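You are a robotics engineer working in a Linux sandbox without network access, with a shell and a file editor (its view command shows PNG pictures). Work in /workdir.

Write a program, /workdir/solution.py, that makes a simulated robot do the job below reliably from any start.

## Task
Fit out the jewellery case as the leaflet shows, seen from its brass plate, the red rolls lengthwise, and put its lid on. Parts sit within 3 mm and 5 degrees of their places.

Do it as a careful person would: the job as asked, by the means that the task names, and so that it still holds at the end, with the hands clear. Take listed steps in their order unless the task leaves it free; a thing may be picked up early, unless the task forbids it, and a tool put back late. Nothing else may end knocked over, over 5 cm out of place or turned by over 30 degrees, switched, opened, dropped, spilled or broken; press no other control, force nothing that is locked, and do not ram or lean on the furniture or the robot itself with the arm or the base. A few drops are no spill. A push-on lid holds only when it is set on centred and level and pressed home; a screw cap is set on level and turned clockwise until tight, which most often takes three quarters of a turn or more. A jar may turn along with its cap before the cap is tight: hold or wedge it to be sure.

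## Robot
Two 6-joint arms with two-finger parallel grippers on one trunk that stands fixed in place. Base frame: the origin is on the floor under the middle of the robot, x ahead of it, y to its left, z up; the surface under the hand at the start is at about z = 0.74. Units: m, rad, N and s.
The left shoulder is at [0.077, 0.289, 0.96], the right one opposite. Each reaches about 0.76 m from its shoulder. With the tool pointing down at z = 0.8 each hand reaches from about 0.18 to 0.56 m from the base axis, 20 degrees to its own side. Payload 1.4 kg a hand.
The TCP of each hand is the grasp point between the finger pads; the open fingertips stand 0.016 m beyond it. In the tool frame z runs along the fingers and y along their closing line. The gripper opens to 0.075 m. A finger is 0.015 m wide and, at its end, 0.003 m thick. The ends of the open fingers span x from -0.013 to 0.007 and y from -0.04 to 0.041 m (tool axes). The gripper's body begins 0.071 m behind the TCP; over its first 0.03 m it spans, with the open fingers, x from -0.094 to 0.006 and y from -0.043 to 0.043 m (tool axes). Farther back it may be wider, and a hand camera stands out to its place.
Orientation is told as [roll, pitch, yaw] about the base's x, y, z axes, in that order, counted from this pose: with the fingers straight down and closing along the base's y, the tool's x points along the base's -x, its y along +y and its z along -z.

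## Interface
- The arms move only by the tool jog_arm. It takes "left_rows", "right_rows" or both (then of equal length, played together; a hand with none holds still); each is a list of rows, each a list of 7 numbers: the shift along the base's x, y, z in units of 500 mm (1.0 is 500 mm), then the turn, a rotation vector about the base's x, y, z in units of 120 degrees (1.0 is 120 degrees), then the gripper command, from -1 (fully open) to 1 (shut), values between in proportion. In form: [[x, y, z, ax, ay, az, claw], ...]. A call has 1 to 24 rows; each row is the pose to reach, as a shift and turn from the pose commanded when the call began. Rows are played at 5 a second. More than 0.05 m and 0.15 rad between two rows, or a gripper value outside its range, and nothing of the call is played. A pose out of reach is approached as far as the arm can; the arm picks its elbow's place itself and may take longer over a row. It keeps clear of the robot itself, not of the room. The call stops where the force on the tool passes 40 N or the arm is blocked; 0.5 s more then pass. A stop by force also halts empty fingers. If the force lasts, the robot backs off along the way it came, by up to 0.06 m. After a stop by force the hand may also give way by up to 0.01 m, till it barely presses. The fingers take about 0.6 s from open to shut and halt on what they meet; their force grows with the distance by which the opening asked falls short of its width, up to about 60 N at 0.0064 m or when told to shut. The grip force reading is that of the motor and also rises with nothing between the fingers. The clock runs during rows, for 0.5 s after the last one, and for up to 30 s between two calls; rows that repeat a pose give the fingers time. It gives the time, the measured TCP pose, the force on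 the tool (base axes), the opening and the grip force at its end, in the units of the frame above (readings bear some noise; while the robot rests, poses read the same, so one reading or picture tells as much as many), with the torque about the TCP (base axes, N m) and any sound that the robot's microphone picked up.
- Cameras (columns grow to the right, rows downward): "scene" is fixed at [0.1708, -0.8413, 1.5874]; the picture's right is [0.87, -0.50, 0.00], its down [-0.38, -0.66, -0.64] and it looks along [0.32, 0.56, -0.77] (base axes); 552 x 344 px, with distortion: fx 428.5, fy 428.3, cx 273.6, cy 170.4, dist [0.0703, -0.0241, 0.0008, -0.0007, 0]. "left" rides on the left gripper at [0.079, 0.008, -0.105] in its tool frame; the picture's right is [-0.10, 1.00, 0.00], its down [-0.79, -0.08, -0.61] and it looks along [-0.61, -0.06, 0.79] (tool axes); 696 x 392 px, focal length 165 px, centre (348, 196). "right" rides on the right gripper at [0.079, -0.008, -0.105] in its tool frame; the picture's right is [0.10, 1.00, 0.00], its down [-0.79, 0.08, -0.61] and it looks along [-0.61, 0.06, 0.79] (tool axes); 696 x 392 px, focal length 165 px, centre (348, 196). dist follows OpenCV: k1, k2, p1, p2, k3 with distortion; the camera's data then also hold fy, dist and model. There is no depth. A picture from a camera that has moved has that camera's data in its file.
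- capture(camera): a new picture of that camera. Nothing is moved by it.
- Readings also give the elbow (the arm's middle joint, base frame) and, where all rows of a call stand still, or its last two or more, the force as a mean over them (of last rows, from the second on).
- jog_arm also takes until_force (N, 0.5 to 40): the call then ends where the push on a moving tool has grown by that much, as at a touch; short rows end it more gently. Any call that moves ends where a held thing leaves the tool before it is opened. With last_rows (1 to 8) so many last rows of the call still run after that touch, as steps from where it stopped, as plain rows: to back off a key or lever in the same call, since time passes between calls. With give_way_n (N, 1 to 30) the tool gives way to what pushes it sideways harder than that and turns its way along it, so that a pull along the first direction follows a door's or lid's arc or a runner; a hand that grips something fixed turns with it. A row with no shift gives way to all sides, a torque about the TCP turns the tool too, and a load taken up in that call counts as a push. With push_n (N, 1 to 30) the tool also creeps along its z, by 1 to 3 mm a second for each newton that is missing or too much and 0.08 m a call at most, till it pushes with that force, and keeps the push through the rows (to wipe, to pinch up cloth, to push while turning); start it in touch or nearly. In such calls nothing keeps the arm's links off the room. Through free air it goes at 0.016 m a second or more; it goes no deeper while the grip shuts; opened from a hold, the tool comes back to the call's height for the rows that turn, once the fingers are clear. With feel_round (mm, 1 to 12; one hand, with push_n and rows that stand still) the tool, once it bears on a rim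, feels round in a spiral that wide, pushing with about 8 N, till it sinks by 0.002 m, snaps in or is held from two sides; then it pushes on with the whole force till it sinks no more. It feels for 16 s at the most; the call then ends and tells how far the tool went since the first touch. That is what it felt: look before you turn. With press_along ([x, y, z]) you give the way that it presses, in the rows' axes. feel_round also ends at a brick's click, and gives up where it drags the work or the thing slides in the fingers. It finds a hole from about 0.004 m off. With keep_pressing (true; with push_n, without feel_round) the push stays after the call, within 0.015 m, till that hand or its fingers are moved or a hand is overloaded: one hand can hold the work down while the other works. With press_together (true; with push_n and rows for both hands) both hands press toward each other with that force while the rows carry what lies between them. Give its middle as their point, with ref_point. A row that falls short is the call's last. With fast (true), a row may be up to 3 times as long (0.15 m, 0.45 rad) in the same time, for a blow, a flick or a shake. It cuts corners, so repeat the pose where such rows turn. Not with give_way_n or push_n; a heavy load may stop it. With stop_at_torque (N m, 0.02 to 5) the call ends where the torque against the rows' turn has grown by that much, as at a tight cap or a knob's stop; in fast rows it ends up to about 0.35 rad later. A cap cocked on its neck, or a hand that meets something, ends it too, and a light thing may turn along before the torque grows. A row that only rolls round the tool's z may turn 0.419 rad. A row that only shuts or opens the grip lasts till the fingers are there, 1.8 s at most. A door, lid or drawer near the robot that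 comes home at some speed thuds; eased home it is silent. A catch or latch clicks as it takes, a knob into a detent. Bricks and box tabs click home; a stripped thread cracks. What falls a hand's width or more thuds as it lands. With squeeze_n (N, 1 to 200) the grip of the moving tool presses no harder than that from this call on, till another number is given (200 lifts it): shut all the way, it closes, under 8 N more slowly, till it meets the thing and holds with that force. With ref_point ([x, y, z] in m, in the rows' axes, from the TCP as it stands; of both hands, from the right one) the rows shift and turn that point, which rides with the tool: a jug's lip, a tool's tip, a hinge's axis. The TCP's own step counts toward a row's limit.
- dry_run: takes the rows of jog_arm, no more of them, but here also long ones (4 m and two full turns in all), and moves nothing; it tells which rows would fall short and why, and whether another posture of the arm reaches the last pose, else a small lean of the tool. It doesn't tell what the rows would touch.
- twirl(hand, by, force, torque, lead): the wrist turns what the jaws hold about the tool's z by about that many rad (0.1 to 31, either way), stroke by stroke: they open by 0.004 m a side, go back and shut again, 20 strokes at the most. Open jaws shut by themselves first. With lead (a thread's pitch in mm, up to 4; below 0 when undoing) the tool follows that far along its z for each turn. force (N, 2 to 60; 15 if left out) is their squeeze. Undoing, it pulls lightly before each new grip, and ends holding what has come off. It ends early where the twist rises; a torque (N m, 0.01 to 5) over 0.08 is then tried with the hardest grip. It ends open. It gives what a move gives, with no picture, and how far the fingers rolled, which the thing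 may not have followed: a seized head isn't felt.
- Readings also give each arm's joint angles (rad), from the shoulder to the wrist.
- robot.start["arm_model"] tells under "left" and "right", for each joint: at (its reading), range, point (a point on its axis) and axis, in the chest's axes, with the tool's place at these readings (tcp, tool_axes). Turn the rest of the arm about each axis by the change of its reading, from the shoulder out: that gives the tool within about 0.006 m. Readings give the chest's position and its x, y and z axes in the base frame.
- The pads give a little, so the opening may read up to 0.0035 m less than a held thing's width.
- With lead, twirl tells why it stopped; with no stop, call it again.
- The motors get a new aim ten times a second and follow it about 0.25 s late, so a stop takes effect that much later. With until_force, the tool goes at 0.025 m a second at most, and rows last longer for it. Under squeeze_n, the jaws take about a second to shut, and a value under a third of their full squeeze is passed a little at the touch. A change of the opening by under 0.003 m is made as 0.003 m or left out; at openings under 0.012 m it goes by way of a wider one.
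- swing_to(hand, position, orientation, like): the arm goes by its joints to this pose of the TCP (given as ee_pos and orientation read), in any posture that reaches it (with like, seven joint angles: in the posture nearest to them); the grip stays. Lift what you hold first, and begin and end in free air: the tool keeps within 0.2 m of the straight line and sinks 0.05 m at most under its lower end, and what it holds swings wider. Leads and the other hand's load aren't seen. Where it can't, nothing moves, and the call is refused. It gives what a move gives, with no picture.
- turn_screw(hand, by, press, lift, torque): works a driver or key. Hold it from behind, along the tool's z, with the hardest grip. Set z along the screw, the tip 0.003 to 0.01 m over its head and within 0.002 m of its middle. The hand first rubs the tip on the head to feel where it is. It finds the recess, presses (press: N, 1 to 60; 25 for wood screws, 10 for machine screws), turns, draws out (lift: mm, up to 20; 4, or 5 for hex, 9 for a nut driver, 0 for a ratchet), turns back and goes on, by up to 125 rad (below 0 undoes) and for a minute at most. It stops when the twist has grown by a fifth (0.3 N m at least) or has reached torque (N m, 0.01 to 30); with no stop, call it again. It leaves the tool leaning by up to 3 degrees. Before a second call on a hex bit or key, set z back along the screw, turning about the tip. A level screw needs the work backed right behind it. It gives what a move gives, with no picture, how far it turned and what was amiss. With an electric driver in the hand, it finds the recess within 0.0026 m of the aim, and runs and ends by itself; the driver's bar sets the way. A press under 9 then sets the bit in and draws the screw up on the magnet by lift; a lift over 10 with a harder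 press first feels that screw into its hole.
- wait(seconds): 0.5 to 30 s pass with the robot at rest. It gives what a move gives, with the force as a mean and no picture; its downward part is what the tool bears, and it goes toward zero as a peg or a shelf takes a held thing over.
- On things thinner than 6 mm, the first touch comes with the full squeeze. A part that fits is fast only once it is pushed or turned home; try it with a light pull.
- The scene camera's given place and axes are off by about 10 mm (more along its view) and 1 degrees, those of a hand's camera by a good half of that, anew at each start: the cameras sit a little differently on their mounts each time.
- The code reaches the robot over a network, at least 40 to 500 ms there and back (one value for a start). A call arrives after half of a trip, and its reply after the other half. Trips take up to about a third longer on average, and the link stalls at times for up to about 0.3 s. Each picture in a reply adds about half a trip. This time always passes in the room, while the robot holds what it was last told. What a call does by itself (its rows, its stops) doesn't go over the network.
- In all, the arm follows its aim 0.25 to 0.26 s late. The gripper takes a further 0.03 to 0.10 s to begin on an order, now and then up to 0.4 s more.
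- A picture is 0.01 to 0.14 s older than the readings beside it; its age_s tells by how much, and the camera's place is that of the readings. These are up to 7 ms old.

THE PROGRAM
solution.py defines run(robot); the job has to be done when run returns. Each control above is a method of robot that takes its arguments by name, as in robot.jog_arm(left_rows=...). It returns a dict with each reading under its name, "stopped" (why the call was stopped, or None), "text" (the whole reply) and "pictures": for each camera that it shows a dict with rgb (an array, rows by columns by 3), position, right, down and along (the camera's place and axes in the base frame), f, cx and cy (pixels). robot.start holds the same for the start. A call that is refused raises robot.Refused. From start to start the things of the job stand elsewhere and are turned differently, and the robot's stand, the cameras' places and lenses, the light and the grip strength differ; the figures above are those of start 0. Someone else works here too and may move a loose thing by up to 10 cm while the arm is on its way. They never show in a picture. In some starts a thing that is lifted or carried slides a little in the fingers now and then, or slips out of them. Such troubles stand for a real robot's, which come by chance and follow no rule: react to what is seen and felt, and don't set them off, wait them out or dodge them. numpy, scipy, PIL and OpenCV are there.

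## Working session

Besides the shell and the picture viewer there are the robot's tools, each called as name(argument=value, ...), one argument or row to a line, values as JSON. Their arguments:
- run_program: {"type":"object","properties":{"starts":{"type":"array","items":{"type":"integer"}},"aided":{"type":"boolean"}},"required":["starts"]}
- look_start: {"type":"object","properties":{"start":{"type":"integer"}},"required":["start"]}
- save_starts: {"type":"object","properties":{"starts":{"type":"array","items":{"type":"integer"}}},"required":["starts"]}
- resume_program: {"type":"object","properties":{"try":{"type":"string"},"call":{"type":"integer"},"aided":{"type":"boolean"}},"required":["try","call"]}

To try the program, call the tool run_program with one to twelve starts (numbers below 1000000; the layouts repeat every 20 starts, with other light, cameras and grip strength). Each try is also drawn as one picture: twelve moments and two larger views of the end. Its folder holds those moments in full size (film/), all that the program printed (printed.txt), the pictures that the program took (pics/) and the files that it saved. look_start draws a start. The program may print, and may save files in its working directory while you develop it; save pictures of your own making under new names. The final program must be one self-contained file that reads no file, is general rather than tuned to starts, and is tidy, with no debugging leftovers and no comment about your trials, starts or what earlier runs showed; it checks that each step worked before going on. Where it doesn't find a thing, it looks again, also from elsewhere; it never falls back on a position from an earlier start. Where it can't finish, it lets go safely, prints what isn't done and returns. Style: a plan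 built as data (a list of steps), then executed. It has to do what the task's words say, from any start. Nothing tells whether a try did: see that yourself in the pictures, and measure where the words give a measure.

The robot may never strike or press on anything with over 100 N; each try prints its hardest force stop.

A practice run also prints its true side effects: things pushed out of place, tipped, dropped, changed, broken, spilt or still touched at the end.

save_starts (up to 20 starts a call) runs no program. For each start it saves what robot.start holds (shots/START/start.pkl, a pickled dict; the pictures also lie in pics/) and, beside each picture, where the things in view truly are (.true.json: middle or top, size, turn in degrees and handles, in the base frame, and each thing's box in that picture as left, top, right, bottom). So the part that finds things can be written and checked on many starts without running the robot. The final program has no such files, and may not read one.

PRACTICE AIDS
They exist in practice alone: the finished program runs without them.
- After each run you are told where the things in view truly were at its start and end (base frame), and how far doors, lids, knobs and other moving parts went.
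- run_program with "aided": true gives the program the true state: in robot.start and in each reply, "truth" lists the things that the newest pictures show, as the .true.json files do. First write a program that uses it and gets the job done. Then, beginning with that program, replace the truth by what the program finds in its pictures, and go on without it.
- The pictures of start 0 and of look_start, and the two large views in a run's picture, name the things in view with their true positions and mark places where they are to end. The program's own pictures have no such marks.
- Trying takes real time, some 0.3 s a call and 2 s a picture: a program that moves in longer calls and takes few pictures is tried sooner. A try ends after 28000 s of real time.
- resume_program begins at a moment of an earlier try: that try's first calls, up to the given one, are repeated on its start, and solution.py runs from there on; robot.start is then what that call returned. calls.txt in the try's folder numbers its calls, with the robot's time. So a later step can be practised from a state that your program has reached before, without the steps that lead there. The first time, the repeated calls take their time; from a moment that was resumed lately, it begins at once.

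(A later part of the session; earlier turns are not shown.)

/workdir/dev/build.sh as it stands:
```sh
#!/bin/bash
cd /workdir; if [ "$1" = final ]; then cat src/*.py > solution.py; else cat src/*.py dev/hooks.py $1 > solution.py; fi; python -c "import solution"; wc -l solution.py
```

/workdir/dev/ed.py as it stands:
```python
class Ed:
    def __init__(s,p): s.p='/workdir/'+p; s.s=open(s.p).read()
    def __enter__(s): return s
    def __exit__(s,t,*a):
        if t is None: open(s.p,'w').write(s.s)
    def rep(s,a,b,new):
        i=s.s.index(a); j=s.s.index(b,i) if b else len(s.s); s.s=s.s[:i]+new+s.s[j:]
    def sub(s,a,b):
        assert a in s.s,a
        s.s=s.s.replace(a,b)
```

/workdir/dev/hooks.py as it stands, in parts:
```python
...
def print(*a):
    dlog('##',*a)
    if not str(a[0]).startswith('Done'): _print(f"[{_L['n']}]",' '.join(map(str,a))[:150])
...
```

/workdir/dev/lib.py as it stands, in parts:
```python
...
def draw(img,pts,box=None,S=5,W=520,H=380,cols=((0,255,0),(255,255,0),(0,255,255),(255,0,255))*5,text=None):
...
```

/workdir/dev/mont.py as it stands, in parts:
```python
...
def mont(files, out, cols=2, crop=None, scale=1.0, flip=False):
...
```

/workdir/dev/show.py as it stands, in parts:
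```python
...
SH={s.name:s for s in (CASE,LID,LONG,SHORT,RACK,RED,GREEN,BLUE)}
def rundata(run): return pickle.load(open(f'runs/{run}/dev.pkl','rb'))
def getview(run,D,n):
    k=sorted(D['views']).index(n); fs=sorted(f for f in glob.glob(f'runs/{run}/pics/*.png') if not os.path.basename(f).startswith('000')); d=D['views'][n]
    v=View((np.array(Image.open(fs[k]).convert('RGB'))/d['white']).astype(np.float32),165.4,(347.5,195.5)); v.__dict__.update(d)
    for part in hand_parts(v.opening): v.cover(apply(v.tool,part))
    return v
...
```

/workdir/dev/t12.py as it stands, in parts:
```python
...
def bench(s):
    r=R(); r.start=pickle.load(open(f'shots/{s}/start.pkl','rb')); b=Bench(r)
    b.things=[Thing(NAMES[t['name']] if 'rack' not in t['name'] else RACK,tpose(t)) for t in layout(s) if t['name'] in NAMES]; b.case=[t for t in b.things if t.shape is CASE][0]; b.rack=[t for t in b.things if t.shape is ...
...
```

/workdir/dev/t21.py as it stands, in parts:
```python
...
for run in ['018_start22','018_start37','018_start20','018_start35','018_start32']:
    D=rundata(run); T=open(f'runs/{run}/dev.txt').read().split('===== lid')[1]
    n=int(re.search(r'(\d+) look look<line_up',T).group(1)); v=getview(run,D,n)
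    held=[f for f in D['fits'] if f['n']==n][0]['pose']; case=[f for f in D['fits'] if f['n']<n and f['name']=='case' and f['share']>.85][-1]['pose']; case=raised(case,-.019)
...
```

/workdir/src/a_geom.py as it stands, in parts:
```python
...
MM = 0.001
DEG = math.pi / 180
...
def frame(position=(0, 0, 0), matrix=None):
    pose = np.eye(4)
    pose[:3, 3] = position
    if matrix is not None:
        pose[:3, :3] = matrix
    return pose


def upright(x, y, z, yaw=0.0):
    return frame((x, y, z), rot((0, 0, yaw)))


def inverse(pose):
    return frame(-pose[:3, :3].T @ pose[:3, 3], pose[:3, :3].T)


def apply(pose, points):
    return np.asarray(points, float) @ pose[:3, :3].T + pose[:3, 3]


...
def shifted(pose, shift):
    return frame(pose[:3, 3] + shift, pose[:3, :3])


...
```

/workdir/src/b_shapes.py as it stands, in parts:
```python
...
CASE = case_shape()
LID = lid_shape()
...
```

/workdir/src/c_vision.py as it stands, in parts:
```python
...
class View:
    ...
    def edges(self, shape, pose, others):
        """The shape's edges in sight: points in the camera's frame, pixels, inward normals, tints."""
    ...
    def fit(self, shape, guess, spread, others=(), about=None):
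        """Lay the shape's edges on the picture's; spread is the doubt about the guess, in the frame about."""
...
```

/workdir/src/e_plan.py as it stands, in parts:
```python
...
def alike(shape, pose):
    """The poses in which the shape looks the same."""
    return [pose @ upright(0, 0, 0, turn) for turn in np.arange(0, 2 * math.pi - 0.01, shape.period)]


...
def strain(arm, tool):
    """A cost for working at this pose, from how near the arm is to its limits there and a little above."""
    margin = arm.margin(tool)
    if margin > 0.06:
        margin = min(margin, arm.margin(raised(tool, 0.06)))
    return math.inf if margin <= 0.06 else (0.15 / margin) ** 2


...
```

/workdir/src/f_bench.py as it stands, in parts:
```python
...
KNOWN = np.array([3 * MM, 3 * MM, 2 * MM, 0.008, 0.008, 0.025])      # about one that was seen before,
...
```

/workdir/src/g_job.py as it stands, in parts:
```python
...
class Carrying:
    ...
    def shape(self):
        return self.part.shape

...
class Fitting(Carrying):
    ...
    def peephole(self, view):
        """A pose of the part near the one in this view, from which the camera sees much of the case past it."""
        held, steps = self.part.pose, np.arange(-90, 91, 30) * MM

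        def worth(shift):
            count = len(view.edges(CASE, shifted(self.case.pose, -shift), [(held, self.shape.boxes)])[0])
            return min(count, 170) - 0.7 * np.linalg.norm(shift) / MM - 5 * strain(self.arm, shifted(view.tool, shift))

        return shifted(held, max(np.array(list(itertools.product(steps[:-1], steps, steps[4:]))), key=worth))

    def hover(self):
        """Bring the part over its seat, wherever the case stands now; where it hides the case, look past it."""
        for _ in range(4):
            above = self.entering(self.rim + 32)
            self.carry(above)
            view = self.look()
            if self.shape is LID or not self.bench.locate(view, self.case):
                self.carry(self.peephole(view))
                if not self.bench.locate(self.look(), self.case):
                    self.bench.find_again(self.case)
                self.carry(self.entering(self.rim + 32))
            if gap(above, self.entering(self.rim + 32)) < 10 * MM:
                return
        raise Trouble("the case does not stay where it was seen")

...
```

```bash
cd /workdir; cat > dev/t22.py <<'E'
from show import *
import re
np.set_printoptions(suppress=True,precision=1,linewidth=200)
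ims=[]
for run in sorted(glob.glob('runs/01[58]*')):
    run=run[5:]
    if not os.path.exists(f'runs/{run}/dev.pkl'): continue
    T=open(f'runs/{run}/dev.txt').read().split('===== lid')
    if len(T)<2: continue
    D=rundata(run); T=T[1]
    for pat in ('look<line_up','look_from<find_again'):
      for m in list(re.finditer(r'(\d+) look '+pat,T))[:1 if 'line' in pat else 2]:
        n=int(m.group(1)); v=getview(run,D,n)
        f0=[f for f in D['fits'] if f['n']<=n and f['name']=='lid'][-1]
        held=v.fit(LID,v.tool@inverse(D['views'][f0['n']]['tool'])@f0['pose']@frame((0,0,-.003)),KNOWN).pose
        cf=[f for f in D['fits'] if f['n']<n and f['name']=='case' and f['share']>.8 and len(f['px'])>100][-1]; case=cf['pose']
        others=[o for o in cf['others'] if len(o[1])!=6]+[(held,LID.boxes)]
        c=v.fit(CASE,case,KNOWN,others)
        tc=[t for t in v.truth if 'walnut' in t['name']]; tl=[t for t in v.truth if 'glazed' in t['name']]
        e=None
        if tc and tl:
            TC=max(alike(CASE,upright(*tc[0]['centre'][:2],.74,tc[0]['yaw']*DEG)),key=lambda q:q[:3,0]@case[:3,0])
            E=lambda P:(apply(inverse(P)@held,(0,0,.024))-apply(inverse(TC),tl[0]['centre']))*1e3
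            e=(E(case),E(c.pose))
        print(run,n,pat[:9],'%.2f/%d'%(c.share,c.count),*(e or ()))
        if 'line' in pat and len(ims)<6 and run>'018': ims.append(draw(v.image*1.25,[v.edges(CASE,c.pose,others)[1]],(108,0,588,260),1.5,text=run))
mont(ims,'v/a.png',cols=2)
E
python dev/t22.py
```

```text
015_start1 478 look<line 0.94/80 [1.1 0.3 0. ] [ 1.2 -0.   0.2]
015_start1 470 look_from 0.96/118 [ 0.6  0.9 -0. ] [ 2.   1.7 -0.3]
015_start1 472 look_from 0.97/165 [ 0.7  0.4 -0.3] [2.  0.4 0.2]
015_start11 331 look<line 0.89/31 [-0.1 -1.5 -1.9] [-1.1 -0.2 -0.6]
015_start11 321 look_from 0.99/69 [-1.9 -1.1 -1.3] [-2.6 -0.6 -1.1]
015_start11 323 look_from 0.95/120 [-2.2 -2.4 -1.3] [-2.1 -0.9 -0.3]
015_start14 367 look<line 0.51/47 [-2.2 -0.  -0.2] [-1.1 -3.5 -7.8]
015_start14 349 look_from 0.00/0 [-0.7 -0.6  2.5] [-0.7 -0.6  2.5]
015_start14 351 look_from 1.00/59 [-1.  -0.2  2.4] [-0.9 -0.2  2.9]
015_start3 349 look<line 0.27/22 [-2.1 -2.3  0.9] [-0.7  1.4 -0.1]
015_start4 389 look<line 0.40/28 [-0.2  2.3  0.2] [-0.6 -4.4 -1.6]
015_start9 342 look<line 0.62/51 [ 0.3 -2.5  0.6] [ 1.6  0.  -0.5]
018_start20 431 look<line 0.50/26 [ 0.7  0.2 -0.3] [-7.   0.  -0.6]
018_start20 423 look_from 0.66/83 [1.2 2.  1.1] [-0.3  0.7  0.5]
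018_start20 425 look_from 0.69/57 [-0.7  0.9  1.6] [-3.4 -0.5  0.7]
018_start22 342 look<line 0.38/24 [-0.5 -1.1 -0.1] [-2.3 -1.9 -4. ]
018_start22 334 look_from 0.71/98 [0.4 1.7 0.8] [1.  1.  0.4]
018_start22 336 look_from 0.82/84 [0.2 0.7 0. ] [-0.4 -0.  -0.3]
018_start26 328 look<line 0.90/35 [-0.7 -0.2  0. ] [ 0.2 -1.  -0.9]
018_start28 359 look<line 0.46/33 [1.1 1.5 1.1] [ 0.2  2.1 -1.7]
018_start32 282 look<line 0.54/26 [ 0.4 -4.4  0.1] [0.8 2.2 0.6]
018_start33 298 look<line 0.95/61 [ 0.3 -0.6  0.6] [-1.5 -1.3 -0.1]
018_start33 290 look_from 0.95/94 [-1.  -1.8  0.7] [-1.5 -1.8  0.3]
018_start33 292 look_from 0.86/57 [ 0.1 -1.6  0.5] [-0.2 -1.9 -0. ]
018_start35 385 look<line 0.54/38 [-0.  -0.1  1.3] [-0.8 -1.6  0.1]
018_start37 319 look<line 0.00/0 [-0.5 -1.9  0.5] [-0.5 -1.9  0.5]
018_start37 302 look_from 0.91/67 [-0.5 -3.2  0.1] [-1.4 -2.9 -0.1]
018_start37 304 look_from 1.00/37 [ 0.2 -3.4  0.2] [-0.4 -3.5  0.7]
```

View /workdir/v/a.png

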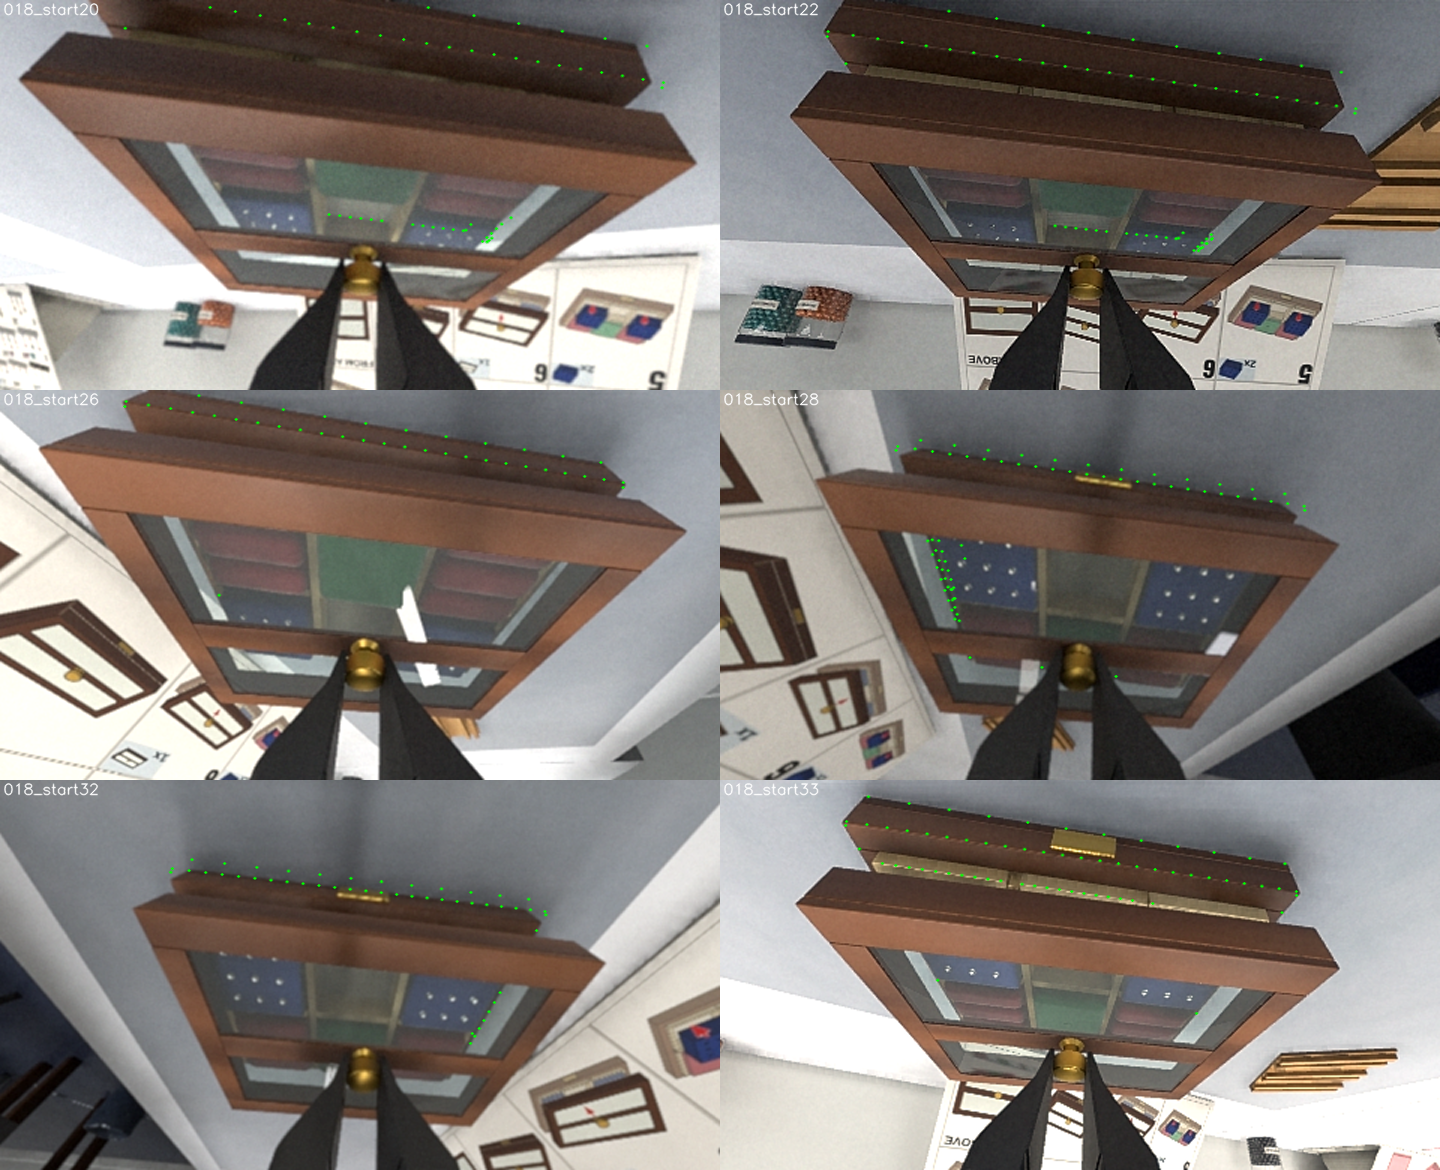

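```bash
cd /workdir/dev; python - <<'E'
from ed import Ed
with Ed('src/g_job.py') as e:
    e.rep("        held, steps = self.part.pose","    def hover(self):",'''        def worth(shift):
            screens = [(shifted(thing.pose, -shift * (thing is not self.part)), thing.shape.boxes)
                       for thing in self.bench.things if thing.holder in (self.case, self.arm)]
            count = len(view.edges(CASE, shifted(self.case.pose, -shift), screens)[0])
            return min(count, 150) - 0.5 * np.linalg.norm(shift) / MM - 5 * strain(self.arm, shifted(view.tool, shift))

        steps = np.arange(-90, 91, 30) * MM
        return shifted(self.part.pose, max(np.array(list(itertools.product(steps[:-1], steps, steps[4:]))), key=worth))

''')
E
cd ..; bash dev/build.sh
```

```text
1850 solution.py
```

run_program(
  starts=[23,39,20,35,22,37,21,25,27,30,34,36],
  aided=true,
)

```text
start 23: the program ran to its end; ended at 1111 s after 512 calls; force stops 0; side effects: none; picture: runs/019_start23/film.png
truly, at the start (base frame, m): walnut jewellery case middle [0.431, -0.143, 0.755], turned -96.0 degrees; long divider middle [0.612, 0.123, 0.757], turned -101.0 degrees; short divider middle [0.533, 0.137, 0.757], turned -101.0 degrees; short divider middle [0.573, 0.13, 0.757], turned -101.0 degrees; red ring pad middle [0.39, 0.177, 0.757], turned 120.0 degrees; red ring pad middle [0.257, -0.204, 0.757], turned -128.0 degrees; green brooch cushion middle [0.269, 0.09, 0.757], turned 100.0 degrees; blue stud pad middle [0.337, -0.379, 0.757], turned -45.0 degrees; blue stud pad middle [0.557, -0.154, 0.757], turned 93.0 degrees; glazed case lid middle [0.518, -0.405, 0.764], turned 82.0 degrees; divider rack middle [0.573, 0.13, 0.746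], turned -101.0 degrees
truly, at the end (base frame, m): walnut jewellery case middle [0.431, -0.141, 0.755], turned -96.0 degrees; long divider middle [0.432, -0.141, 0.759], turned -96.0 degrees; short divider middle [0.435, -0.112, 0.759], turned -6.0 degrees; short divider middle [0.429, -0.17, 0.759], turned -6.0 degrees; red ring pad middle [0.455, -0.203, 0.764], turned 84.0 degrees; red ring pad middle [0.467, -0.085, 0.764], turned -96.0 degrees; green brooch cushion middle [0.46, -0.143, 0.764], turned 84.0 degrees; blue stud pad middle [0.408, -0.079, 0.764], turned -5.0 degrees; blue stud pad middle [0.397, -0.196, 0.764], turned 85.0 degrees; glazed case lid middle [0.432, -0.141, 0.787], turned 84.0 degrees; green reel middle [0.32, 0.75, 0.75], turned -80.0 degrees; yellow carton middle [0.43, 0.73, 0.751], turned -95.0 degrees; pink postal box right front ear middle [0.253, 0.882, 0.741], turned to -0.0 degrees (shut 90.0, open 0.0); pink postal box right side middle [0.343, 0.882, 0.741], turned to 0.0 degrees (shut 90.0, open 0.0)
truly, parts that move: pink postal box right front ear turns from 90 (shut) to 0 (open) degrees: -0 at the start, -0 to -0 on the way, -0 at the end; pink postal box right side turns from 90 (shut) to 0 (open) degrees: 0 at the start, 0 to 0 on the way, 0 at the end
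[71] Not yet home: the long divider is 15 mm off its seat
[115] Not yet home: the short divider is 18 mm off its seat
[126] Not yet home: the short divider is 17 mm off its seat
[182] Not yet home: the short divider is 21 mm off its seat
[193] Not yet home: the short divider is 21 mm off its seat
[204] Not yet home: the short divider is 22 mm off its seat
[215] Not yet home: the short divider is 21 mm off its seat
[377] Trying again: the blue pad did not go in
[421] Trying again: the blue pad did not go in

start 39: the program ran to its end; ended at 964 s after 443 calls; force stops 0; side effects: none; picture: runs/019_start39/film.png
truly, at the start (base frame, m): walnut jewellery case middle [0.503, -0.167, 0.755], turned -138.0 degrees; long divider middle [0.524, 0.105, 0.757], turned -127.0 degrees; short divider middle [0.459, 0.153, 0.757], turned -127.0 degrees; short divider middle [0.491, 0.129, 0.757], turned -127.0 degrees; red ring pad middle [0.317, 0.238, 0.757], turned 66.0 degrees; red ring pad middle [0.313, -0.338, 0.757], turned -169.0 degrees; green brooch cushion middle [0.374, 0.139, 0.757], turned -83.0 degrees; blue stud pad middle [0.307, -0.236, 0.757], turned -174.0 degrees; blue stud pad middle [0.298, 0.013, 0.757], turned -15.0 degrees; glazed case lid middle [0.456, -0.487, 0.764], turned 74.0 degrees; divider rack middle [0.491, 0.129, 0.746], turned -127.0 degrees
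truly, at the end (base frame, m): walnut jewellery case middle [0.501, -0.165, 0.755], turned -139.0 degrees; long divider middle [0.502, -0.166, 0.759], turned -139.0 degrees; short divider middle [0.524, -0.147, 0.759], turned 131.0 degrees; short divider middle [0.479, -0.185, 0.759], turned 131.0 degrees; red ring pad middle [0.476, -0.227, 0.764], turned 41.0 degrees; red ring pad middle [0.566, -0.149, 0.764], turned 41.0 degrees; green brooch cushion middle [0.521, -0.188, 0.764], turned -139.0 degrees; blue stud pad middle [0.527, -0.105, 0.764], turned -140.0 degrees; blue stud pad middle [0.439, -0.182, 0.764], turned -139.0 degrees; glazed case lid middle [0.501, -0.167, 0.787], turned 41.0 degrees; green reel middle [0.37, 0.75, 0.75], turned -80.0 degrees; yellow carton middle [0.48, 0.73, 0.751], turned -95.0 degrees; pink postal box right front ear middle [0.303, 0.882, 0.741], turned to -0.0 degrees (shut 90.0, open 0.0)
truly, parts that move: pink postal box right front ear turns from 90 (shut) to 0 (open) degrees: -0 at the start, -0 to -0 on the way, -0 at the end
[56] Not yet home: the long divider is 16 mm off its seat
[67] Not yet home: the long divider is 16 mm off its seat
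[104] Not yet home: the short divider is 25 mm off its seat
[115] Not yet home: the short divider is 24 mm off its seat
[126] Not yet home: the short divider is 23 mm off its seat
[137] Not yet home: the short divider is 24 mm off its seat
[269] Trying again: the red pad did not go in

start 20: the program ran to its end; ended at 766 s after 349 calls; force stops 0; side effects: none; picture: runs/019_start20/film.png
truly, at the start (base frame, m): walnut jewellery case middle [0.523, -0.246, 0.755], turned 67.0 degrees; long divider middle [0.543, -0.001, 0.757], turned -75.0 degrees; short divider middle [0.466, -0.022, 0.757], turned -75.0 degrees; short divider middle [0.505, -0.012, 0.757], turned -75.0 degrees; red ring pad middle [0.332, 0.049, 0.757], turned 151.0 degrees; red ring pad middle [0.314, -0.506, 0.757], turned -25.0 degrees; green brooch cushion middle [0.431, 0.165, 0.757], turned 15.0 degrees; blue stud pad middle [0.335, -0.262, 0.757], turned -90.0 degrees; blue stud pad middle [0.318, -0.071, 0.757], turned -97.0 degrees; glazed case lid middle [0.59, -0.501, 0.764], turned -92.0 degrees; divider rack middle [0.505, -0.012, 0.746], turned -75.0 degrees
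truly, at the end (base frame, m): walnut jewellery case middle [0.522, -0.245, 0.755], turned 67.0 degrees; long divider middle [0.521, -0.244, 0.759], turned -113.0 degrees; short divider middle [0.51, -0.271, 0.759], turned 157.0 degrees; short divider middle [0.533, -0.218, 0.759], turned 157.0 degrees; red ring pad middle [0.517, -0.18, 0.764], turned 67.0 degrees; red ring pad middle [0.471, -0.287, 0.764], turned 67.0 degrees; green brooch cushion middle [0.494, -0.233, 0.764], turned -23.0 degrees; blue stud pad middle [0.526, -0.31, 0.764], turned -113.0 degrees; blue stud pad middle [0.571, -0.202, 0.764], turned 156.0 degrees; glazed case lid middle [0.522, -0.245, 0.787], turned -113.0 degrees; green reel middle [0.37, 0.65, 0.75], turned -80.0 degrees; yellow carton middle [0.48, 0.63, 0.751], turned -95.0 degrees; pink postal box right front ear middle [0.303, 0.782, 0.741], turned to -0.0 degrees (shut 90.0, open 0.0); pink postal box right side middle [0.393, 0.782, 0.741], turned to 0.0 degrees (shut 90.0, open 0.0); pink postal box right back ear middle [0.481, 0.782, 0.741], turned to 0.0 degrees (shut 90.0, open 0.0); pink postal box inner wall middle [0.256, 0.9, 0.741], turned to 0.0 degrees (shut 90.0, open 0.0)
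truly, parts that move: pink postal box right front ear turns from 90 (shut) to 0 (open) degrees: -0 at the start, -0 to -0 on the way, -0 at the end; pink postal box right side turns from 90 (shut) to 0 (open) degrees: 0 at the start, 0 to 0 on the way, 0 at the end; pink postal box right back ear turns from 90 (shut) to 0 (open) degrees: 0 at the start, 0 to 0 on the way, 0 at the end; pink postal box inner wall turns from 90 (shut) to 0 (open) degrees: 0 at the start, 0 to 0 on the way, 0 at the end; pink postal box front wall turns from 90 (shut) to 0 (open) degrees: -0 at the start, -0 to -0 on the way, -0 at the end; pink postal box wall top turns from 90 (shut) to 0 (open) degrees: -0 at the start, -0 to -0 on the way, -0 at the end
[97] Not yet home: the short divider is 16 mm off its seat
[153] Not yet home: the short divider is 6 mm off its seat

start 35: the program ran to its end; ended at 771 s after 290 calls; force stops 0; side effects: none; picture: runs/019_start35/film.png
truly, at the start (base frame, m): walnut jewellery case middle [0.526, -0.191, 0.755], turned 2.0 degrees; long divider middle [0.616, 0.076, 0.757], turned -112.0 degrees; short divider middle [0.542, 0.106, 0.757], turned -112.0 degrees; short divider middle [0.579, 0.091, 0.757], turned -112.0 degrees; red ring pad middle [0.435, 0.003, 0.757], turned 35.0 degrees; red ring pad middle [0.342, -0.206, 0.757], turned 100.0 degrees; green brooch cushion middle [0.348, 0.218, 0.757], turned -74.0 degrees; blue stud pad middle [0.382, -0.433, 0.757], turned -178.0 degrees; blue stud pad middle [0.338, -0.073, 0.757], turned 12.0 degrees; glazed case lid middle [0.516, -0.411, 0.764], turned -91.0 degrees; divider rack middle [0.579, 0.091, 0.746], turned -112.0 degrees
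truly, at the end (base frame, m): walnut jewellery case middle [0.534, -0.185, 0.755], turned 3.0 degrees; long divider middle [0.534, -0.185, 0.759], turned -177.0 degrees; short divider middle [0.505, -0.186, 0.759], turned -87.0 degrees; short divider middle [0.564, -0.183, 0.759], turned -87.0 degrees; red ring pad middle [0.592, -0.152, 0.764], turned 3.0 degrees; red ring pad middle [0.475, -0.159, 0.764], turned 3.0 degrees; green brooch cushion middle [0.533, -0.156, 0.764], turned -87.0 degrees; blue stud pad middle [0.477, -0.218, 0.764], turned -88.0 degrees; blue stud pad middle [0.595, -0.212, 0.764], turned 3.0 degrees; glazed case lid middle [0.535, -0.184, 0.787], turned 3.0 degrees; green reel middle [0.37, 0.75, 0.75], turned -80.0 degrees; yellow carton middle [0.48, 0.73, 0.751], turned -95.0 degrees; pink postal box right front ear middle [0.303, 0.882, 0.741], turned to -0.0 degrees (shut 90.0, open 0.0); pink postal box right side middle [0.393, 0.882, 0.741], turned to 0.0 degrees (shut 90.0, open 0.0)
truly, parts that move: pink postal box right front ear turns from 90 (shut) to 0 (open) degrees: -0 at the start, -0 to -0 on the way, -0 at the end; pink postal box right side turns from 90 (shut) to 0 (open) degrees: 0 at the start, 0 to 0 on the way, 0 at the end
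[62] Not yet home: the long divider is 17 mm off its seat
[126] Not yet home: the short divider is 17 mm off its seat

start 22: the program ran to its end; ended at 839 s after 337 calls; force stops 0; side effects: none; picture: runs/019_start22/film.png
truly, at the start (base frame, m): walnut jewellery case middle [0.527, -0.156, 0.755], turned 84.0 degrees; long divider middle [0.558, 0.059, 0.757], turned -89.0 degrees; short divider middle [0.478, 0.058, 0.757], turned -89.0 degrees; short divider middle [0.518, 0.058, 0.757], turned -89.0 degrees; red ring pad middle [0.639, 0.178, 0.757], turned -148.0 degrees; red ring pad middle [0.298, -0.124, 0.757], turned -146.0 degrees; green brooch cushion middle [0.386, 0.052, 0.757], turned -121.0 degrees; blue stud pad middle [0.354, -0.301, 0.757], turned 127.0 degrees; blue stud pad middle [0.472, 0.233, 0.757], turned 127.0 degrees; glazed case lid middle [0.583, -0.509, 0.764], turned 107.0 degrees; divider rack middle [0.518, 0.058, 0.746], turned -89.0 degrees; leaflet middle [0.734, -0.099, 0.873], turned -86.0 degrees
truly, at the end (base frame, m): walnut jewellery case middle [0.53, -0.156, 0.755], turned 84.0 degrees; long divider middle [0.529, -0.156, 0.759], turned -96.0 degrees; short divider middle [0.526, -0.185, 0.759], turned 174.0 degrees; short divider middle [0.532, -0.126, 0.759], turned 174.0 degrees; red ring pad middle [0.506, -0.094, 0.764], turned 84.0 degrees; red ring pad middle [0.494, -0.21, 0.764], turned 84.0 degrees; green brooch cushion middle [0.5, -0.152, 0.764], turned 174.0 degrees; blue stud pad middle [0.553, -0.217, 0.764], turned 84.0 degrees; blue stud pad middle [0.565, -0.1, 0.764], turned 84.0 degrees; glazed case lid middle [0.53, -0.156, 0.787], turned 84.0 degrees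; green reel middle [0.37, 0.7, 0.75], turned -80.0 degrees; yellow carton middle [0.48, 0.68, 0.751], turned -95.0 degrees; pink postal box right front ear middle [0.303, 0.832, 0.741], turned to -0.0 degrees (shut 90.0, open 0.0); pink postal box right side middle [0.393, 0.832, 0.741], turned to 0.0 degrees (shut 90.0, open 0.0); pink postal box right back ear middle [0.481, 0.832, 0.741], turned to 0.0 degrees (shut 90.0, open 0.0)
truly, parts that move: pink postal box right front ear turns from 90 (shut) to 0 (open) degrees: -0 at the start, -0 to -0 on the way, -0 at the end; pink postal box right side turns from 90 (shut) to 0 (open) degrees: 0 at the start, 0 to 0 on the way, 0 at the end; pink postal box right back ear turns from 90 (shut) to 0 (open) degrees: 0 at the start, 0 to 0 on the way, 0 at the end

start 37: the program ran to its end; ended at 754 s after 339 calls; force stops 0; side effects: none; picture: runs/019_start37/film.png
truly, at the start (base frame, m): walnut jewellery case middle [0.522, -0.141, 0.755], turned -36.0 degrees; long divider middle [0.54, 0.124, 0.757], turned -72.0 degrees; short divider middle [0.464, 0.1, 0.757], turned -72.0 degrees; short divider middle [0.502, 0.112, 0.757], turned -72.0 degrees; red ring pad middle [0.325, 0.088, 0.757], turned -14.0 degrees; red ring pad middle [0.481, -0.374, 0.757], turned 114.0 degrees; green brooch cushion middle [0.674, 0.171, 0.757], turned 148.0 degrees; blue stud pad middle [0.345, -0.371, 0.757], turned -72.0 degrees; blue stud pad middle [0.317, -0.086, 0.757], turned -153.0 degrees; glazed case lid middle [0.679, -0.467, 0.764], turned -6.0 degrees; green reel middle [0.37, 0.7, 0.75], turned -80.0 degrees; yellow carton middle [0.48, 0.68, 0.751], turned -95.0 degrees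; divider rack middle [0.502, 0.112, 0.746], turned -72.0 degrees
truly, at the end (base frame, m): walnut jewellery case middle [0.518, -0.14, 0.755], turned -36.0 degrees; long divider middle [0.519, -0.139, 0.759], turned -36.0 degrees; short divider middle [0.495, -0.122, 0.759], turned -126.0 degrees; short divider middle [0.543, -0.156, 0.759], turned -126.0 degrees; red ring pad middle [0.585, -0.15, 0.764], turned -36.0 degrees; red ring pad middle [0.489, -0.08, 0.764], turned 144.0 degrees; green brooch cushion middle [0.536, -0.115, 0.764], turned 144.0 degrees; blue stud pad middle [0.455, -0.128, 0.764], turned -36.0 degrees; blue stud pad middle [0.549, -0.197, 0.764], turned 144.0 degrees; glazed case lid middle [0.519, -0.14, 0.787], turned -36.0 degrees; green reel middle [0.37, 0.7, 0.75], turned -80.0 degrees; yellow carton middle [0.48, 0.68, 0.751], turned -95.0 degrees; pink postal box right front ear middle [0.303, 0.832, 0.741], turned to -0.0 degrees (shut 90.0, open 0.0); pink postal box right side middle [0.393, 0.832, 0.741], turned to 0.0 degrees (shut 90.0, open 0.0); pink postal box right back ear middle [0.481, 0.832, 0.741], turned to 0.0 degrees (shut 90.0, open 0.0)
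truly, parts that move: pink postal box right front ear turns from 90 (shut) to 0 (open) degrees: -0 at the start, -0 to -0 on the way, -0 at the end; pink postal box right side turns from 90 (shut) to 0 (open) degrees: 0 at the start, 0 to 0 on the way, 0 at the end; pink postal box right back ear turns from 90 (shut) to 0 (open) degrees: 0 at the start, 0 to 0 on the way, 0 at the end
[89] Not yet home: the short divider is 16 mm off its seat
[100] Not yet home: the short divider is 17 mm off its seat

start 21: the program ran to its end; ended at 659 s after 293 calls; force stops 0; side effects: none; picture: runs/019_start21/film.png
truly, at the start (base frame, m): walnut jewellery case middle [0.509, -0.125, 0.755], turned 106.0 degrees; long divider middle [0.579, 0.097, 0.757], turned -99.0 degrees; short divider middle [0.5, 0.109, 0.757], turned -99.0 degrees; short divider middle [0.539, 0.103, 0.757], turned -99.0 degrees; red ring pad middle [0.347, 0.03, 0.757], turned -27.0 degrees; red ring pad middle [0.317, -0.378, 0.757], turned 60.0 degrees; green brooch cushion middle [0.328, -0.062, 0.757], turned -150.0 degrees; blue stud pad middle [0.371, -0.493, 0.757], turned 69.0 degrees; blue stud pad middle [0.374, -0.281, 0.757], turned -180.0 degrees; glazed case lid middle [0.537, -0.415, 0.764], turned -80.0 degrees; green reel middle [0.37, 0.7, 0.75], turned -80.0 degrees; yellow carton middle [0.48, 0.68, 0.751], turned -95.0 degrees; divider rack middle [0.539, 0.103, 0.746], turned -99.0 degrees; leaflet middle [0.765, -0.128, 0.873], turned -91.0 degrees
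truly, at the end (base frame, m): walnut jewellery case middle [0.511, -0.126, 0.755], turned 106.0 degrees; long divider middle [0.511, -0.127, 0.759], turned -74.0 degrees; short divider middle [0.519, -0.155, 0.759], turned -164.0 degrees; short divider middle [0.503, -0.099, 0.759], turned -164.0 degrees; red ring pad middle [0.467, -0.079, 0.764], turned -74.0 degrees; red ring pad middle [0.498, -0.191, 0.764], turned 105.0 degrees; green brooch cushion middle [0.482, -0.134, 0.764], turned -164.0 degrees; blue stud pad middle [0.524, -0.062, 0.764], turned 106.0 degrees; blue stud pad middle [0.555, -0.175, 0.764], turned -164.0 degrees; glazed case lid middle [0.512, -0.127, 0.787], turned -74.0 degrees; green reel middle [0.37, 0.7, 0.75], turned -80.0 degrees; yellow carton middle [0.48, 0.68, 0.751], turned -95.0 degrees; pink postal box right front ear middle [0.303, 0.832, 0.741], turned to -0.0 degrees (shut 90.0, open 0.0); pink postal box right side middle [0.393, 0.832, 0.741], turned to 0.0 degrees (shut 90.0, open 0.0); pink postal box right back ear middle [0.481, 0.832, 0.741], turned to 0.0 degrees (shut 90.0, open 0.0)
truly, parts that move: pink postal box right front ear turns from 90 (shut) to 0 (open) degrees: -0 at the start, -0 to -0 on the way, -0 at the end; pink postal box right side turns from 90 (shut) to 0 (open) degrees: 0 at the start, 0 to 0 on the way, 0 at the end; pink postal box right back ear turns from 90 (shut) to 0 (open) degrees: 0 at the start, 0 to 0 on the way, 0 at the end
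[94] Not yet home: the short divider is 17 mm off its seat
[128] Not yet home: the short divider is 17 mm off its seat

start 25: the program ran to its end; ended at 815 s after 377 calls; force stops 0; side effects: none; picture: runs/019_start25/film.png
truly, at the start (base frame, m): walnut jewellery case middle [0.445, -0.123, 0.755], turned -1.0 degrees; long divider middle [0.527, 0.148, 0.757], turned -90.0 degrees; short divider middle [0.447, 0.148, 0.757], turned -90.0 degrees; short divider middle [0.487, 0.148, 0.757], turned -90.0 degrees; red ring pad middle [0.265, -0.021, 0.757], turned -156.0 degrees; red ring pad middle [0.261, -0.195, 0.757], turned -153.0 degrees; green brooch cushion middle [0.328, 0.215, 0.757], turned 178.0 degrees; blue stud pad middle [0.304, -0.312, 0.757], turned -124.0 degrees; blue stud pad middle [0.358, 0.076, 0.757], turned 6.0 degrees; glazed case lid middle [0.567, -0.36, 0.764], turned 107.0 degrees; divider rack middle [0.487, 0.148, 0.746], turned -90.0 degrees; leaflet middle [0.717, 0.03, 0.873], turned -95.0 degrees
truly, at the end (base frame, m): walnut jewellery case middle [0.45, -0.119, 0.755], turned -1.0 degrees; long divider middle [0.45, -0.118, 0.759], turned -1.0 degrees; short divider middle [0.421, -0.118, 0.759], turned -91.0 degrees; short divider middle [0.479, -0.119, 0.759], turned -91.0 degrees; red ring pad middle [0.51, -0.09, 0.764], turned 179.0 degrees; red ring pad middle [0.392, -0.088, 0.764], turned 179.0 degrees; green brooch cushion middle [0.451, -0.089, 0.764], turned 179.0 degrees; blue stud pad middle [0.391, -0.147, 0.764], turned -91.0 degrees; blue stud pad middle [0.509, -0.148, 0.764], turned -1.0 degrees; glazed case lid middle [0.45, -0.118, 0.787], turned 179.0 degrees
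[52] Not yet home: the long divider is 30 mm off its seat
[63] Not yet home: the long divider is 33 mm off its seat
[97] Not yet home: the short divider is 22 mm off its seat
[108] Not yet home: the short divider is 23 mm off its seat
[119] Not yet home: the short divider is 23 mm off its seat
[130] Not yet home: the short divider is 23 mm off its seat

start 27: the program ran to its end; ended at 1014 s after 481 calls; force stops 0; side effects: none; picture: runs/019_start27/film.png
truly, at the start (base frame, m): walnut jewellery case middle [0.515, -0.164, 0.755], turned -14.0 degrees; long divider middle [0.564, 0.104, 0.757], turned -72.0 degrees; short divider middle [0.488, 0.079, 0.757], turned -72.0 degrees; short divider middle [0.526, 0.092, 0.757], turned -72.0 degrees; red ring pad middle [0.68, 0.111, 0.757], turned 113.0 degrees; red ring pad middle [0.395, -0.431, 0.757], turned 63.0 degrees; green brooch cushion middle [0.397, 0.047, 0.757], turned 122.0 degrees; blue stud pad middle [0.342, -0.225, 0.757], turned 141.0 degrees; blue stud pad middle [0.315, 0.133, 0.757], turned 159.0 degrees; glazed case lid middle [0.632, -0.572, 0.764], turned 74.0 degrees; divider rack middle [0.526, 0.092, 0.746], turned -72.0 degrees
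truly, at the end (base frame, m): walnut jewellery case middle [0.542, -0.154, 0.755], turned -15.0 degrees; long divider middle [0.542, -0.153, 0.759], turned 166.0 degrees; short divider middle [0.513, -0.146, 0.759], turned -104.0 degrees; short divider middle [0.57, -0.16, 0.759], turned -105.0 degrees; red ring pad middle [0.605, -0.14, 0.764], turned -15.0 degrees; red ring pad middle [0.492, -0.11, 0.764], turned -14.0 degrees; green brooch cushion middle [0.549, -0.125, 0.764], turned 76.0 degrees; blue stud pad middle [0.477, -0.167, 0.764], turned 166.0 degrees; blue stud pad middle [0.591, -0.196, 0.764], turned 165.0 degrees; glazed case lid middle [0.543, -0.153, 0.787], turned 165.0 degrees; green reel middle [0.37, 0.65, 0.75], turned -80.0 degrees; yellow carton middle [0.48, 0.63, 0.751], turned -95.0 degrees; pink postal box right side middle [0.393, 0.782, 0.741], turned to 0.0 degrees (shut 90.0, open 0.0); pink postal box right back ear middle [0.481, 0.782, 0.741], turned to 0.0 degrees (shut 90.0, open 0.0)
truly, parts that move: pink postal box right front ear turns from 90 (shut) to 0 (open) degrees: -0 at the start, -0 to -0 on the way, -0 at the end; pink postal box right side turns from 90 (shut) to 0 (open) degrees: 0 at the start, 0 to 0 on the way, 0 at the end; pink postal box right back ear turns from 90 (shut) to 0 (open) degrees: 0 at the start, 0 to 0 on the way, 0 at the end; pink postal box front wall turns from 90 (shut) to 0 (open) degrees: -0 at the start, -0 to -0 on the way, -0 at the end; pink postal box inner wall turns from 90 (shut) to 0 (open) degrees: 0 at the start, 0 to 0 on the way, 0 at the end
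[166] Not yet home: the short divider is 16 mm off its seat
[381] Trying again: the lid did not go in
[439] Trying again: the lid did not go in

start 30: the program ran to its end; ended at 777 s after 336 calls; force stops 0; side effects: none; picture: runs/019_start30/film.png
truly, at the start (base frame, m): walnut jewellery case middle [0.509, -0.302, 0.755], turned -98.0 degrees; long divider middle [0.587, 0.018, 0.757], turned -93.0 degrees; short divider middle [0.507, 0.022, 0.757], turned -93.0 degrees; short divider middle [0.547, 0.02, 0.757], turned -93.0 degrees; red ring pad middle [0.55, -0.132, 0.757], turned 171.0 degrees; red ring pad middle [0.36, -0.135, 0.757], turned -163.0 degrees; green brooch cushion middle [0.309, -0.017, 0.757], turned 101.0 degrees; blue stud pad middle [0.359, -0.34, 0.757], turned 5.0 degrees; blue stud pad middle [0.384, -0.477, 0.757], turned -123.0 degrees; glazed case lid middle [0.532, -0.656, 0.764], turned -90.0 degrees; green reel middle [0.37, 0.6, 0.75], turned -80.0 degrees; yellow carton middle [0.48, 0.58, 0.751], turned -95.0 degrees; pink postal box right front ear middle [0.303, 0.732, 0.741], turned to -0.0 degrees (shut 90.0, open 0.0); pink postal box right side middle [0.393, 0.732, 0.741], turned to 0.0 degrees (shut 90.0, open 0.0)
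truly, at the end (base frame, m): walnut jewellery case middle [0.509, -0.304, 0.755], turned -98.0 degrees; long divider middle [0.51, -0.304, 0.759], turned -98.0 degrees; short divider middle [0.514, -0.275, 0.759], turned 172.0 degrees; short divider middle [0.505, -0.333, 0.759], turned 172.0 degrees; red ring pad middle [0.53, -0.366, 0.764], turned 82.0 degrees; red ring pad middle [0.546, -0.25, 0.764], turned -98.0 degrees; green brooch cushion middle [0.538, -0.308, 0.764], turned 82.0 degrees; blue stud pad middle [0.489, -0.243, 0.764], turned -98.0 degrees; blue stud pad middle [0.472, -0.358, 0.764], turned -98.0 degrees; glazed case lid middle [0.51, -0.305, 0.787], turned -98.0 degrees; green reel middle [0.37, 0.6, 0.75], turned -80.0 degrees; yellow carton middle [0.48, 0.58, 0.751], turned -95.0 degrees; pink postal box right side middle [0.393, 0.732, 0.741], turned to 0.0 degrees (shut 90.0, open 0.0); pink postal box right back ear middle [0.481, 0.732, 0.741], turned to 0.0 degrees (shut 90.0, open 0.0); pink postal box middle [0.393, 0.85, 0.741], turned -90.0 degrees
truly, parts that move: pink postal box right front ear turns from 90 (shut) to 0 (open) degrees: -0 at the start, -0 to -0 on the way, -0 at the end; pink postal box right side turns from 90 (shut) to 0 (open) degrees: 0 at the start, 0 to 0 on the way, 0 at the end; pink postal box right back ear turns from 90 (shut) to 0 (open) degrees: 0 at the start, 0 to 0 on the way, 0 at the end; pink postal box right lid wing turns from 90 (shut) to 0 (open) degrees: 0 at the start, 0 to 0 on the way, 0 at the end
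[116] Not yet home: the short divider is 17 mm off its seat
[242] Trying again: the blue pad did not go in

start 34: the program ran to its end; ended at 1074 s after 456 calls; force stops 0; side effects: none; picture: runs/019_start34/film.png
truly, at the start (base frame, m): walnut jewellery case middle [0.393, -0.219, 0.755], turned 88.0 degrees; long divider middle [0.553, 0.018, 0.757], turned -63.0 degrees; short divider middle [0.482, -0.019, 0.757], turned -63.0 degrees; short divider middle [0.518, -0.001, 0.757], turned -63.0 degrees; red ring pad middle [0.394, -0.02, 0.757], turned -93.0 degrees; red ring pad middle [0.265, -0.183, 0.757], turned 167.0 degrees; green brooch cushion middle [0.392, 0.184, 0.757], turned 60.0 degrees; blue stud pad middle [0.546, -0.337, 0.757], turned -104.0 degrees; blue stud pad middle [0.279, -0.052, 0.757], turned 126.0 degrees; glazed case lid middle [0.424, -0.499, 0.764], turned -174.0 degrees; divider rack middle [0.518, -0.001, 0.746], turned -63.0 degrees; leaflet middle [0.714, -0.215, 0.873], turned -90.0 degrees
truly, at the end (base frame, m): walnut jewellery case middle [0.396, -0.231, 0.755], turned 88.0 degrees; long divider middle [0.395, -0.231, 0.759], turned -92.0 degrees; short divider middle [0.394, -0.26, 0.759], turned -2.0 degrees; short divider middle [0.396, -0.202, 0.759], turned -2.0 degrees; red ring pad middle [0.367, -0.172, 0.764], turned -92.0 degrees; red ring pad middle [0.364, -0.289, 0.764], turned 88.0 degrees; green brooch cushion middle [0.366, -0.23, 0.764], turned 88.0 degrees; blue stud pad middle [0.426, -0.173, 0.764], turned -92.0 degrees; blue stud pad middle [0.422, -0.29, 0.764], turned -92.0 degrees; glazed case lid middle [0.396, -0.231, 0.787], turned -92.0 degrees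; green reel middle [0.32, 0.65, 0.75], turned -80.0 degrees; yellow carton middle [0.43, 0.63, 0.751], turned -95.0 degrees; pink postal box right front ear middle [0.253, 0.782, 0.741], turned to -0.0 degrees (shut 90.0, open 0.0); pink postal box right side middle [0.343, 0.782, 0.741], turned to 0.0 degrees (shut 90.0, open 0.0); pink postal box right back ear middle [0.431, 0.782, 0.741], turned to 0.0 degrees (shut 90.0, open 0.0); pink postal box right lid wing middle [0.517, 0.792, 0.741], turned to 0.0 degrees (shut 90.0, open 0.0)
truly, parts that move: pink postal box right front ear turns from 90 (shut) to 0 (open) degrees: -0 at the start, -0 to -0 on the way, -0 at the end; pink postal box right side turns from 90 (shut) to 0 (open) degrees: 0 at the start, 0 to 0 on the way, 0 at the end; pink postal box right back ear turns from 90 (shut) to 0 (open) degrees: 0 at the start, 0 to 0 on the way, 0 at the end; pink postal box right lid wing turns from 90 (shut) to 0 (open) degrees: 0 at the start, 0 to 0 on the way, 0 at the end; pink postal box front wall turns from 90 (shut) to 0 (open) degrees: -0 at the start, -0 to -0 on the way, -0 at the end
[59] Not yet home: the long divider is 19 mm off its seat
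[70] Not yet home: the long divider is 17 mm off its seat
[81] Not yet home: the long divider is 17 mm off its seat
[117] Not yet home: the short divider is 22 mm off its seat
[128] Not yet home: the short divider is 22 mm off its seat
[139] Not yet home: the short divider is 22 mm off its seat
[150] Not yet home: the short divider is 21 mm off its seat
[346] Trying again: the blue pad did not go in
[415] Trying again: the right arm's move ended early: stopped in row 6 (right hand): the held thing left the tool; the commanded pose is now the measured on

start 36: the program ran to its end; ended at 888 s after 360 calls; force stops 0; side effects: none; picture: runs/019_start36/film.png
truly, at the start (base frame, m): walnut jewellery case middle [0.454, -0.2, 0.755], turned 172.0 degrees; long divider middle [0.593, 0.139, 0.757], turned -72.0 degrees; short divider middle [0.516, 0.115, 0.757], turned -72.0 degrees; short divider middle [0.554, 0.127, 0.757], turned -72.0 degrees; red ring pad middle [0.327, -0.009, 0.757], turned 65.0 degrees; red ring pad middle [0.307, -0.347, 0.757], turned 80.0 degrees; green brooch cushion middle [0.365, 0.165, 0.757], turned 153.0 degrees; blue stud pad middle [0.433, -0.362, 0.757], turned 28.0 degrees; blue stud pad middle [0.621, -0.127, 0.757], turned 61.0 degrees; glazed case lid middle [0.408, -0.509, 0.764], turned 6.0 degrees; green reel middle [0.37, 0.7, 0.75], turned -80.0 degrees; yellow carton middle [0.48, 0.68, 0.751], turned -95.0 degrees; pink postal box right front ear middle [0.303, 0.832, 0.741], turned to -0.0 degrees (shut 90.0, open 0.0)
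truly, at the end (base frame, m): walnut jewellery case middle [0.455, -0.2, 0.755], turned 172.0 degrees; long divider middle [0.455, -0.201, 0.759], turned -8.0 degrees; short divider middle [0.484, -0.205, 0.759], turned -98.0 degrees; short divider middle [0.426, -0.196, 0.759], turned -98.0 degrees; red ring pad middle [0.393, -0.221, 0.764], turned -8.0 degrees; red ring pad middle [0.508, -0.238, 0.764], turned -9.0 degrees; green brooch cushion middle [0.451, -0.229, 0.764], turned 172.0 degrees; blue stud pad middle [0.518, -0.181, 0.764], turned 82.0 degrees; blue stud pad middle [0.4, -0.162, 0.764], turned 82.0 degrees; glazed case lid middle [0.456, -0.2, 0.787], turned 172.0 degrees
truly, parts that move: pink postal box right front ear turns from 90 (shut) to 0 (open) degrees: -0 at the start, -0 to -0 on the way, -0 at the end; pink postal box right side turns from 90 (shut) to 0 (open) degrees: 0 at the start, 0 to 0 on the way, 0 at the end; pink postal box right back ear turns from 90 (shut) to 0 (open) degrees: 0 at the start, 0 to 0 on the way, 0 at the end
[80] Not yet home: the long divider is 15 mm off its seat
```

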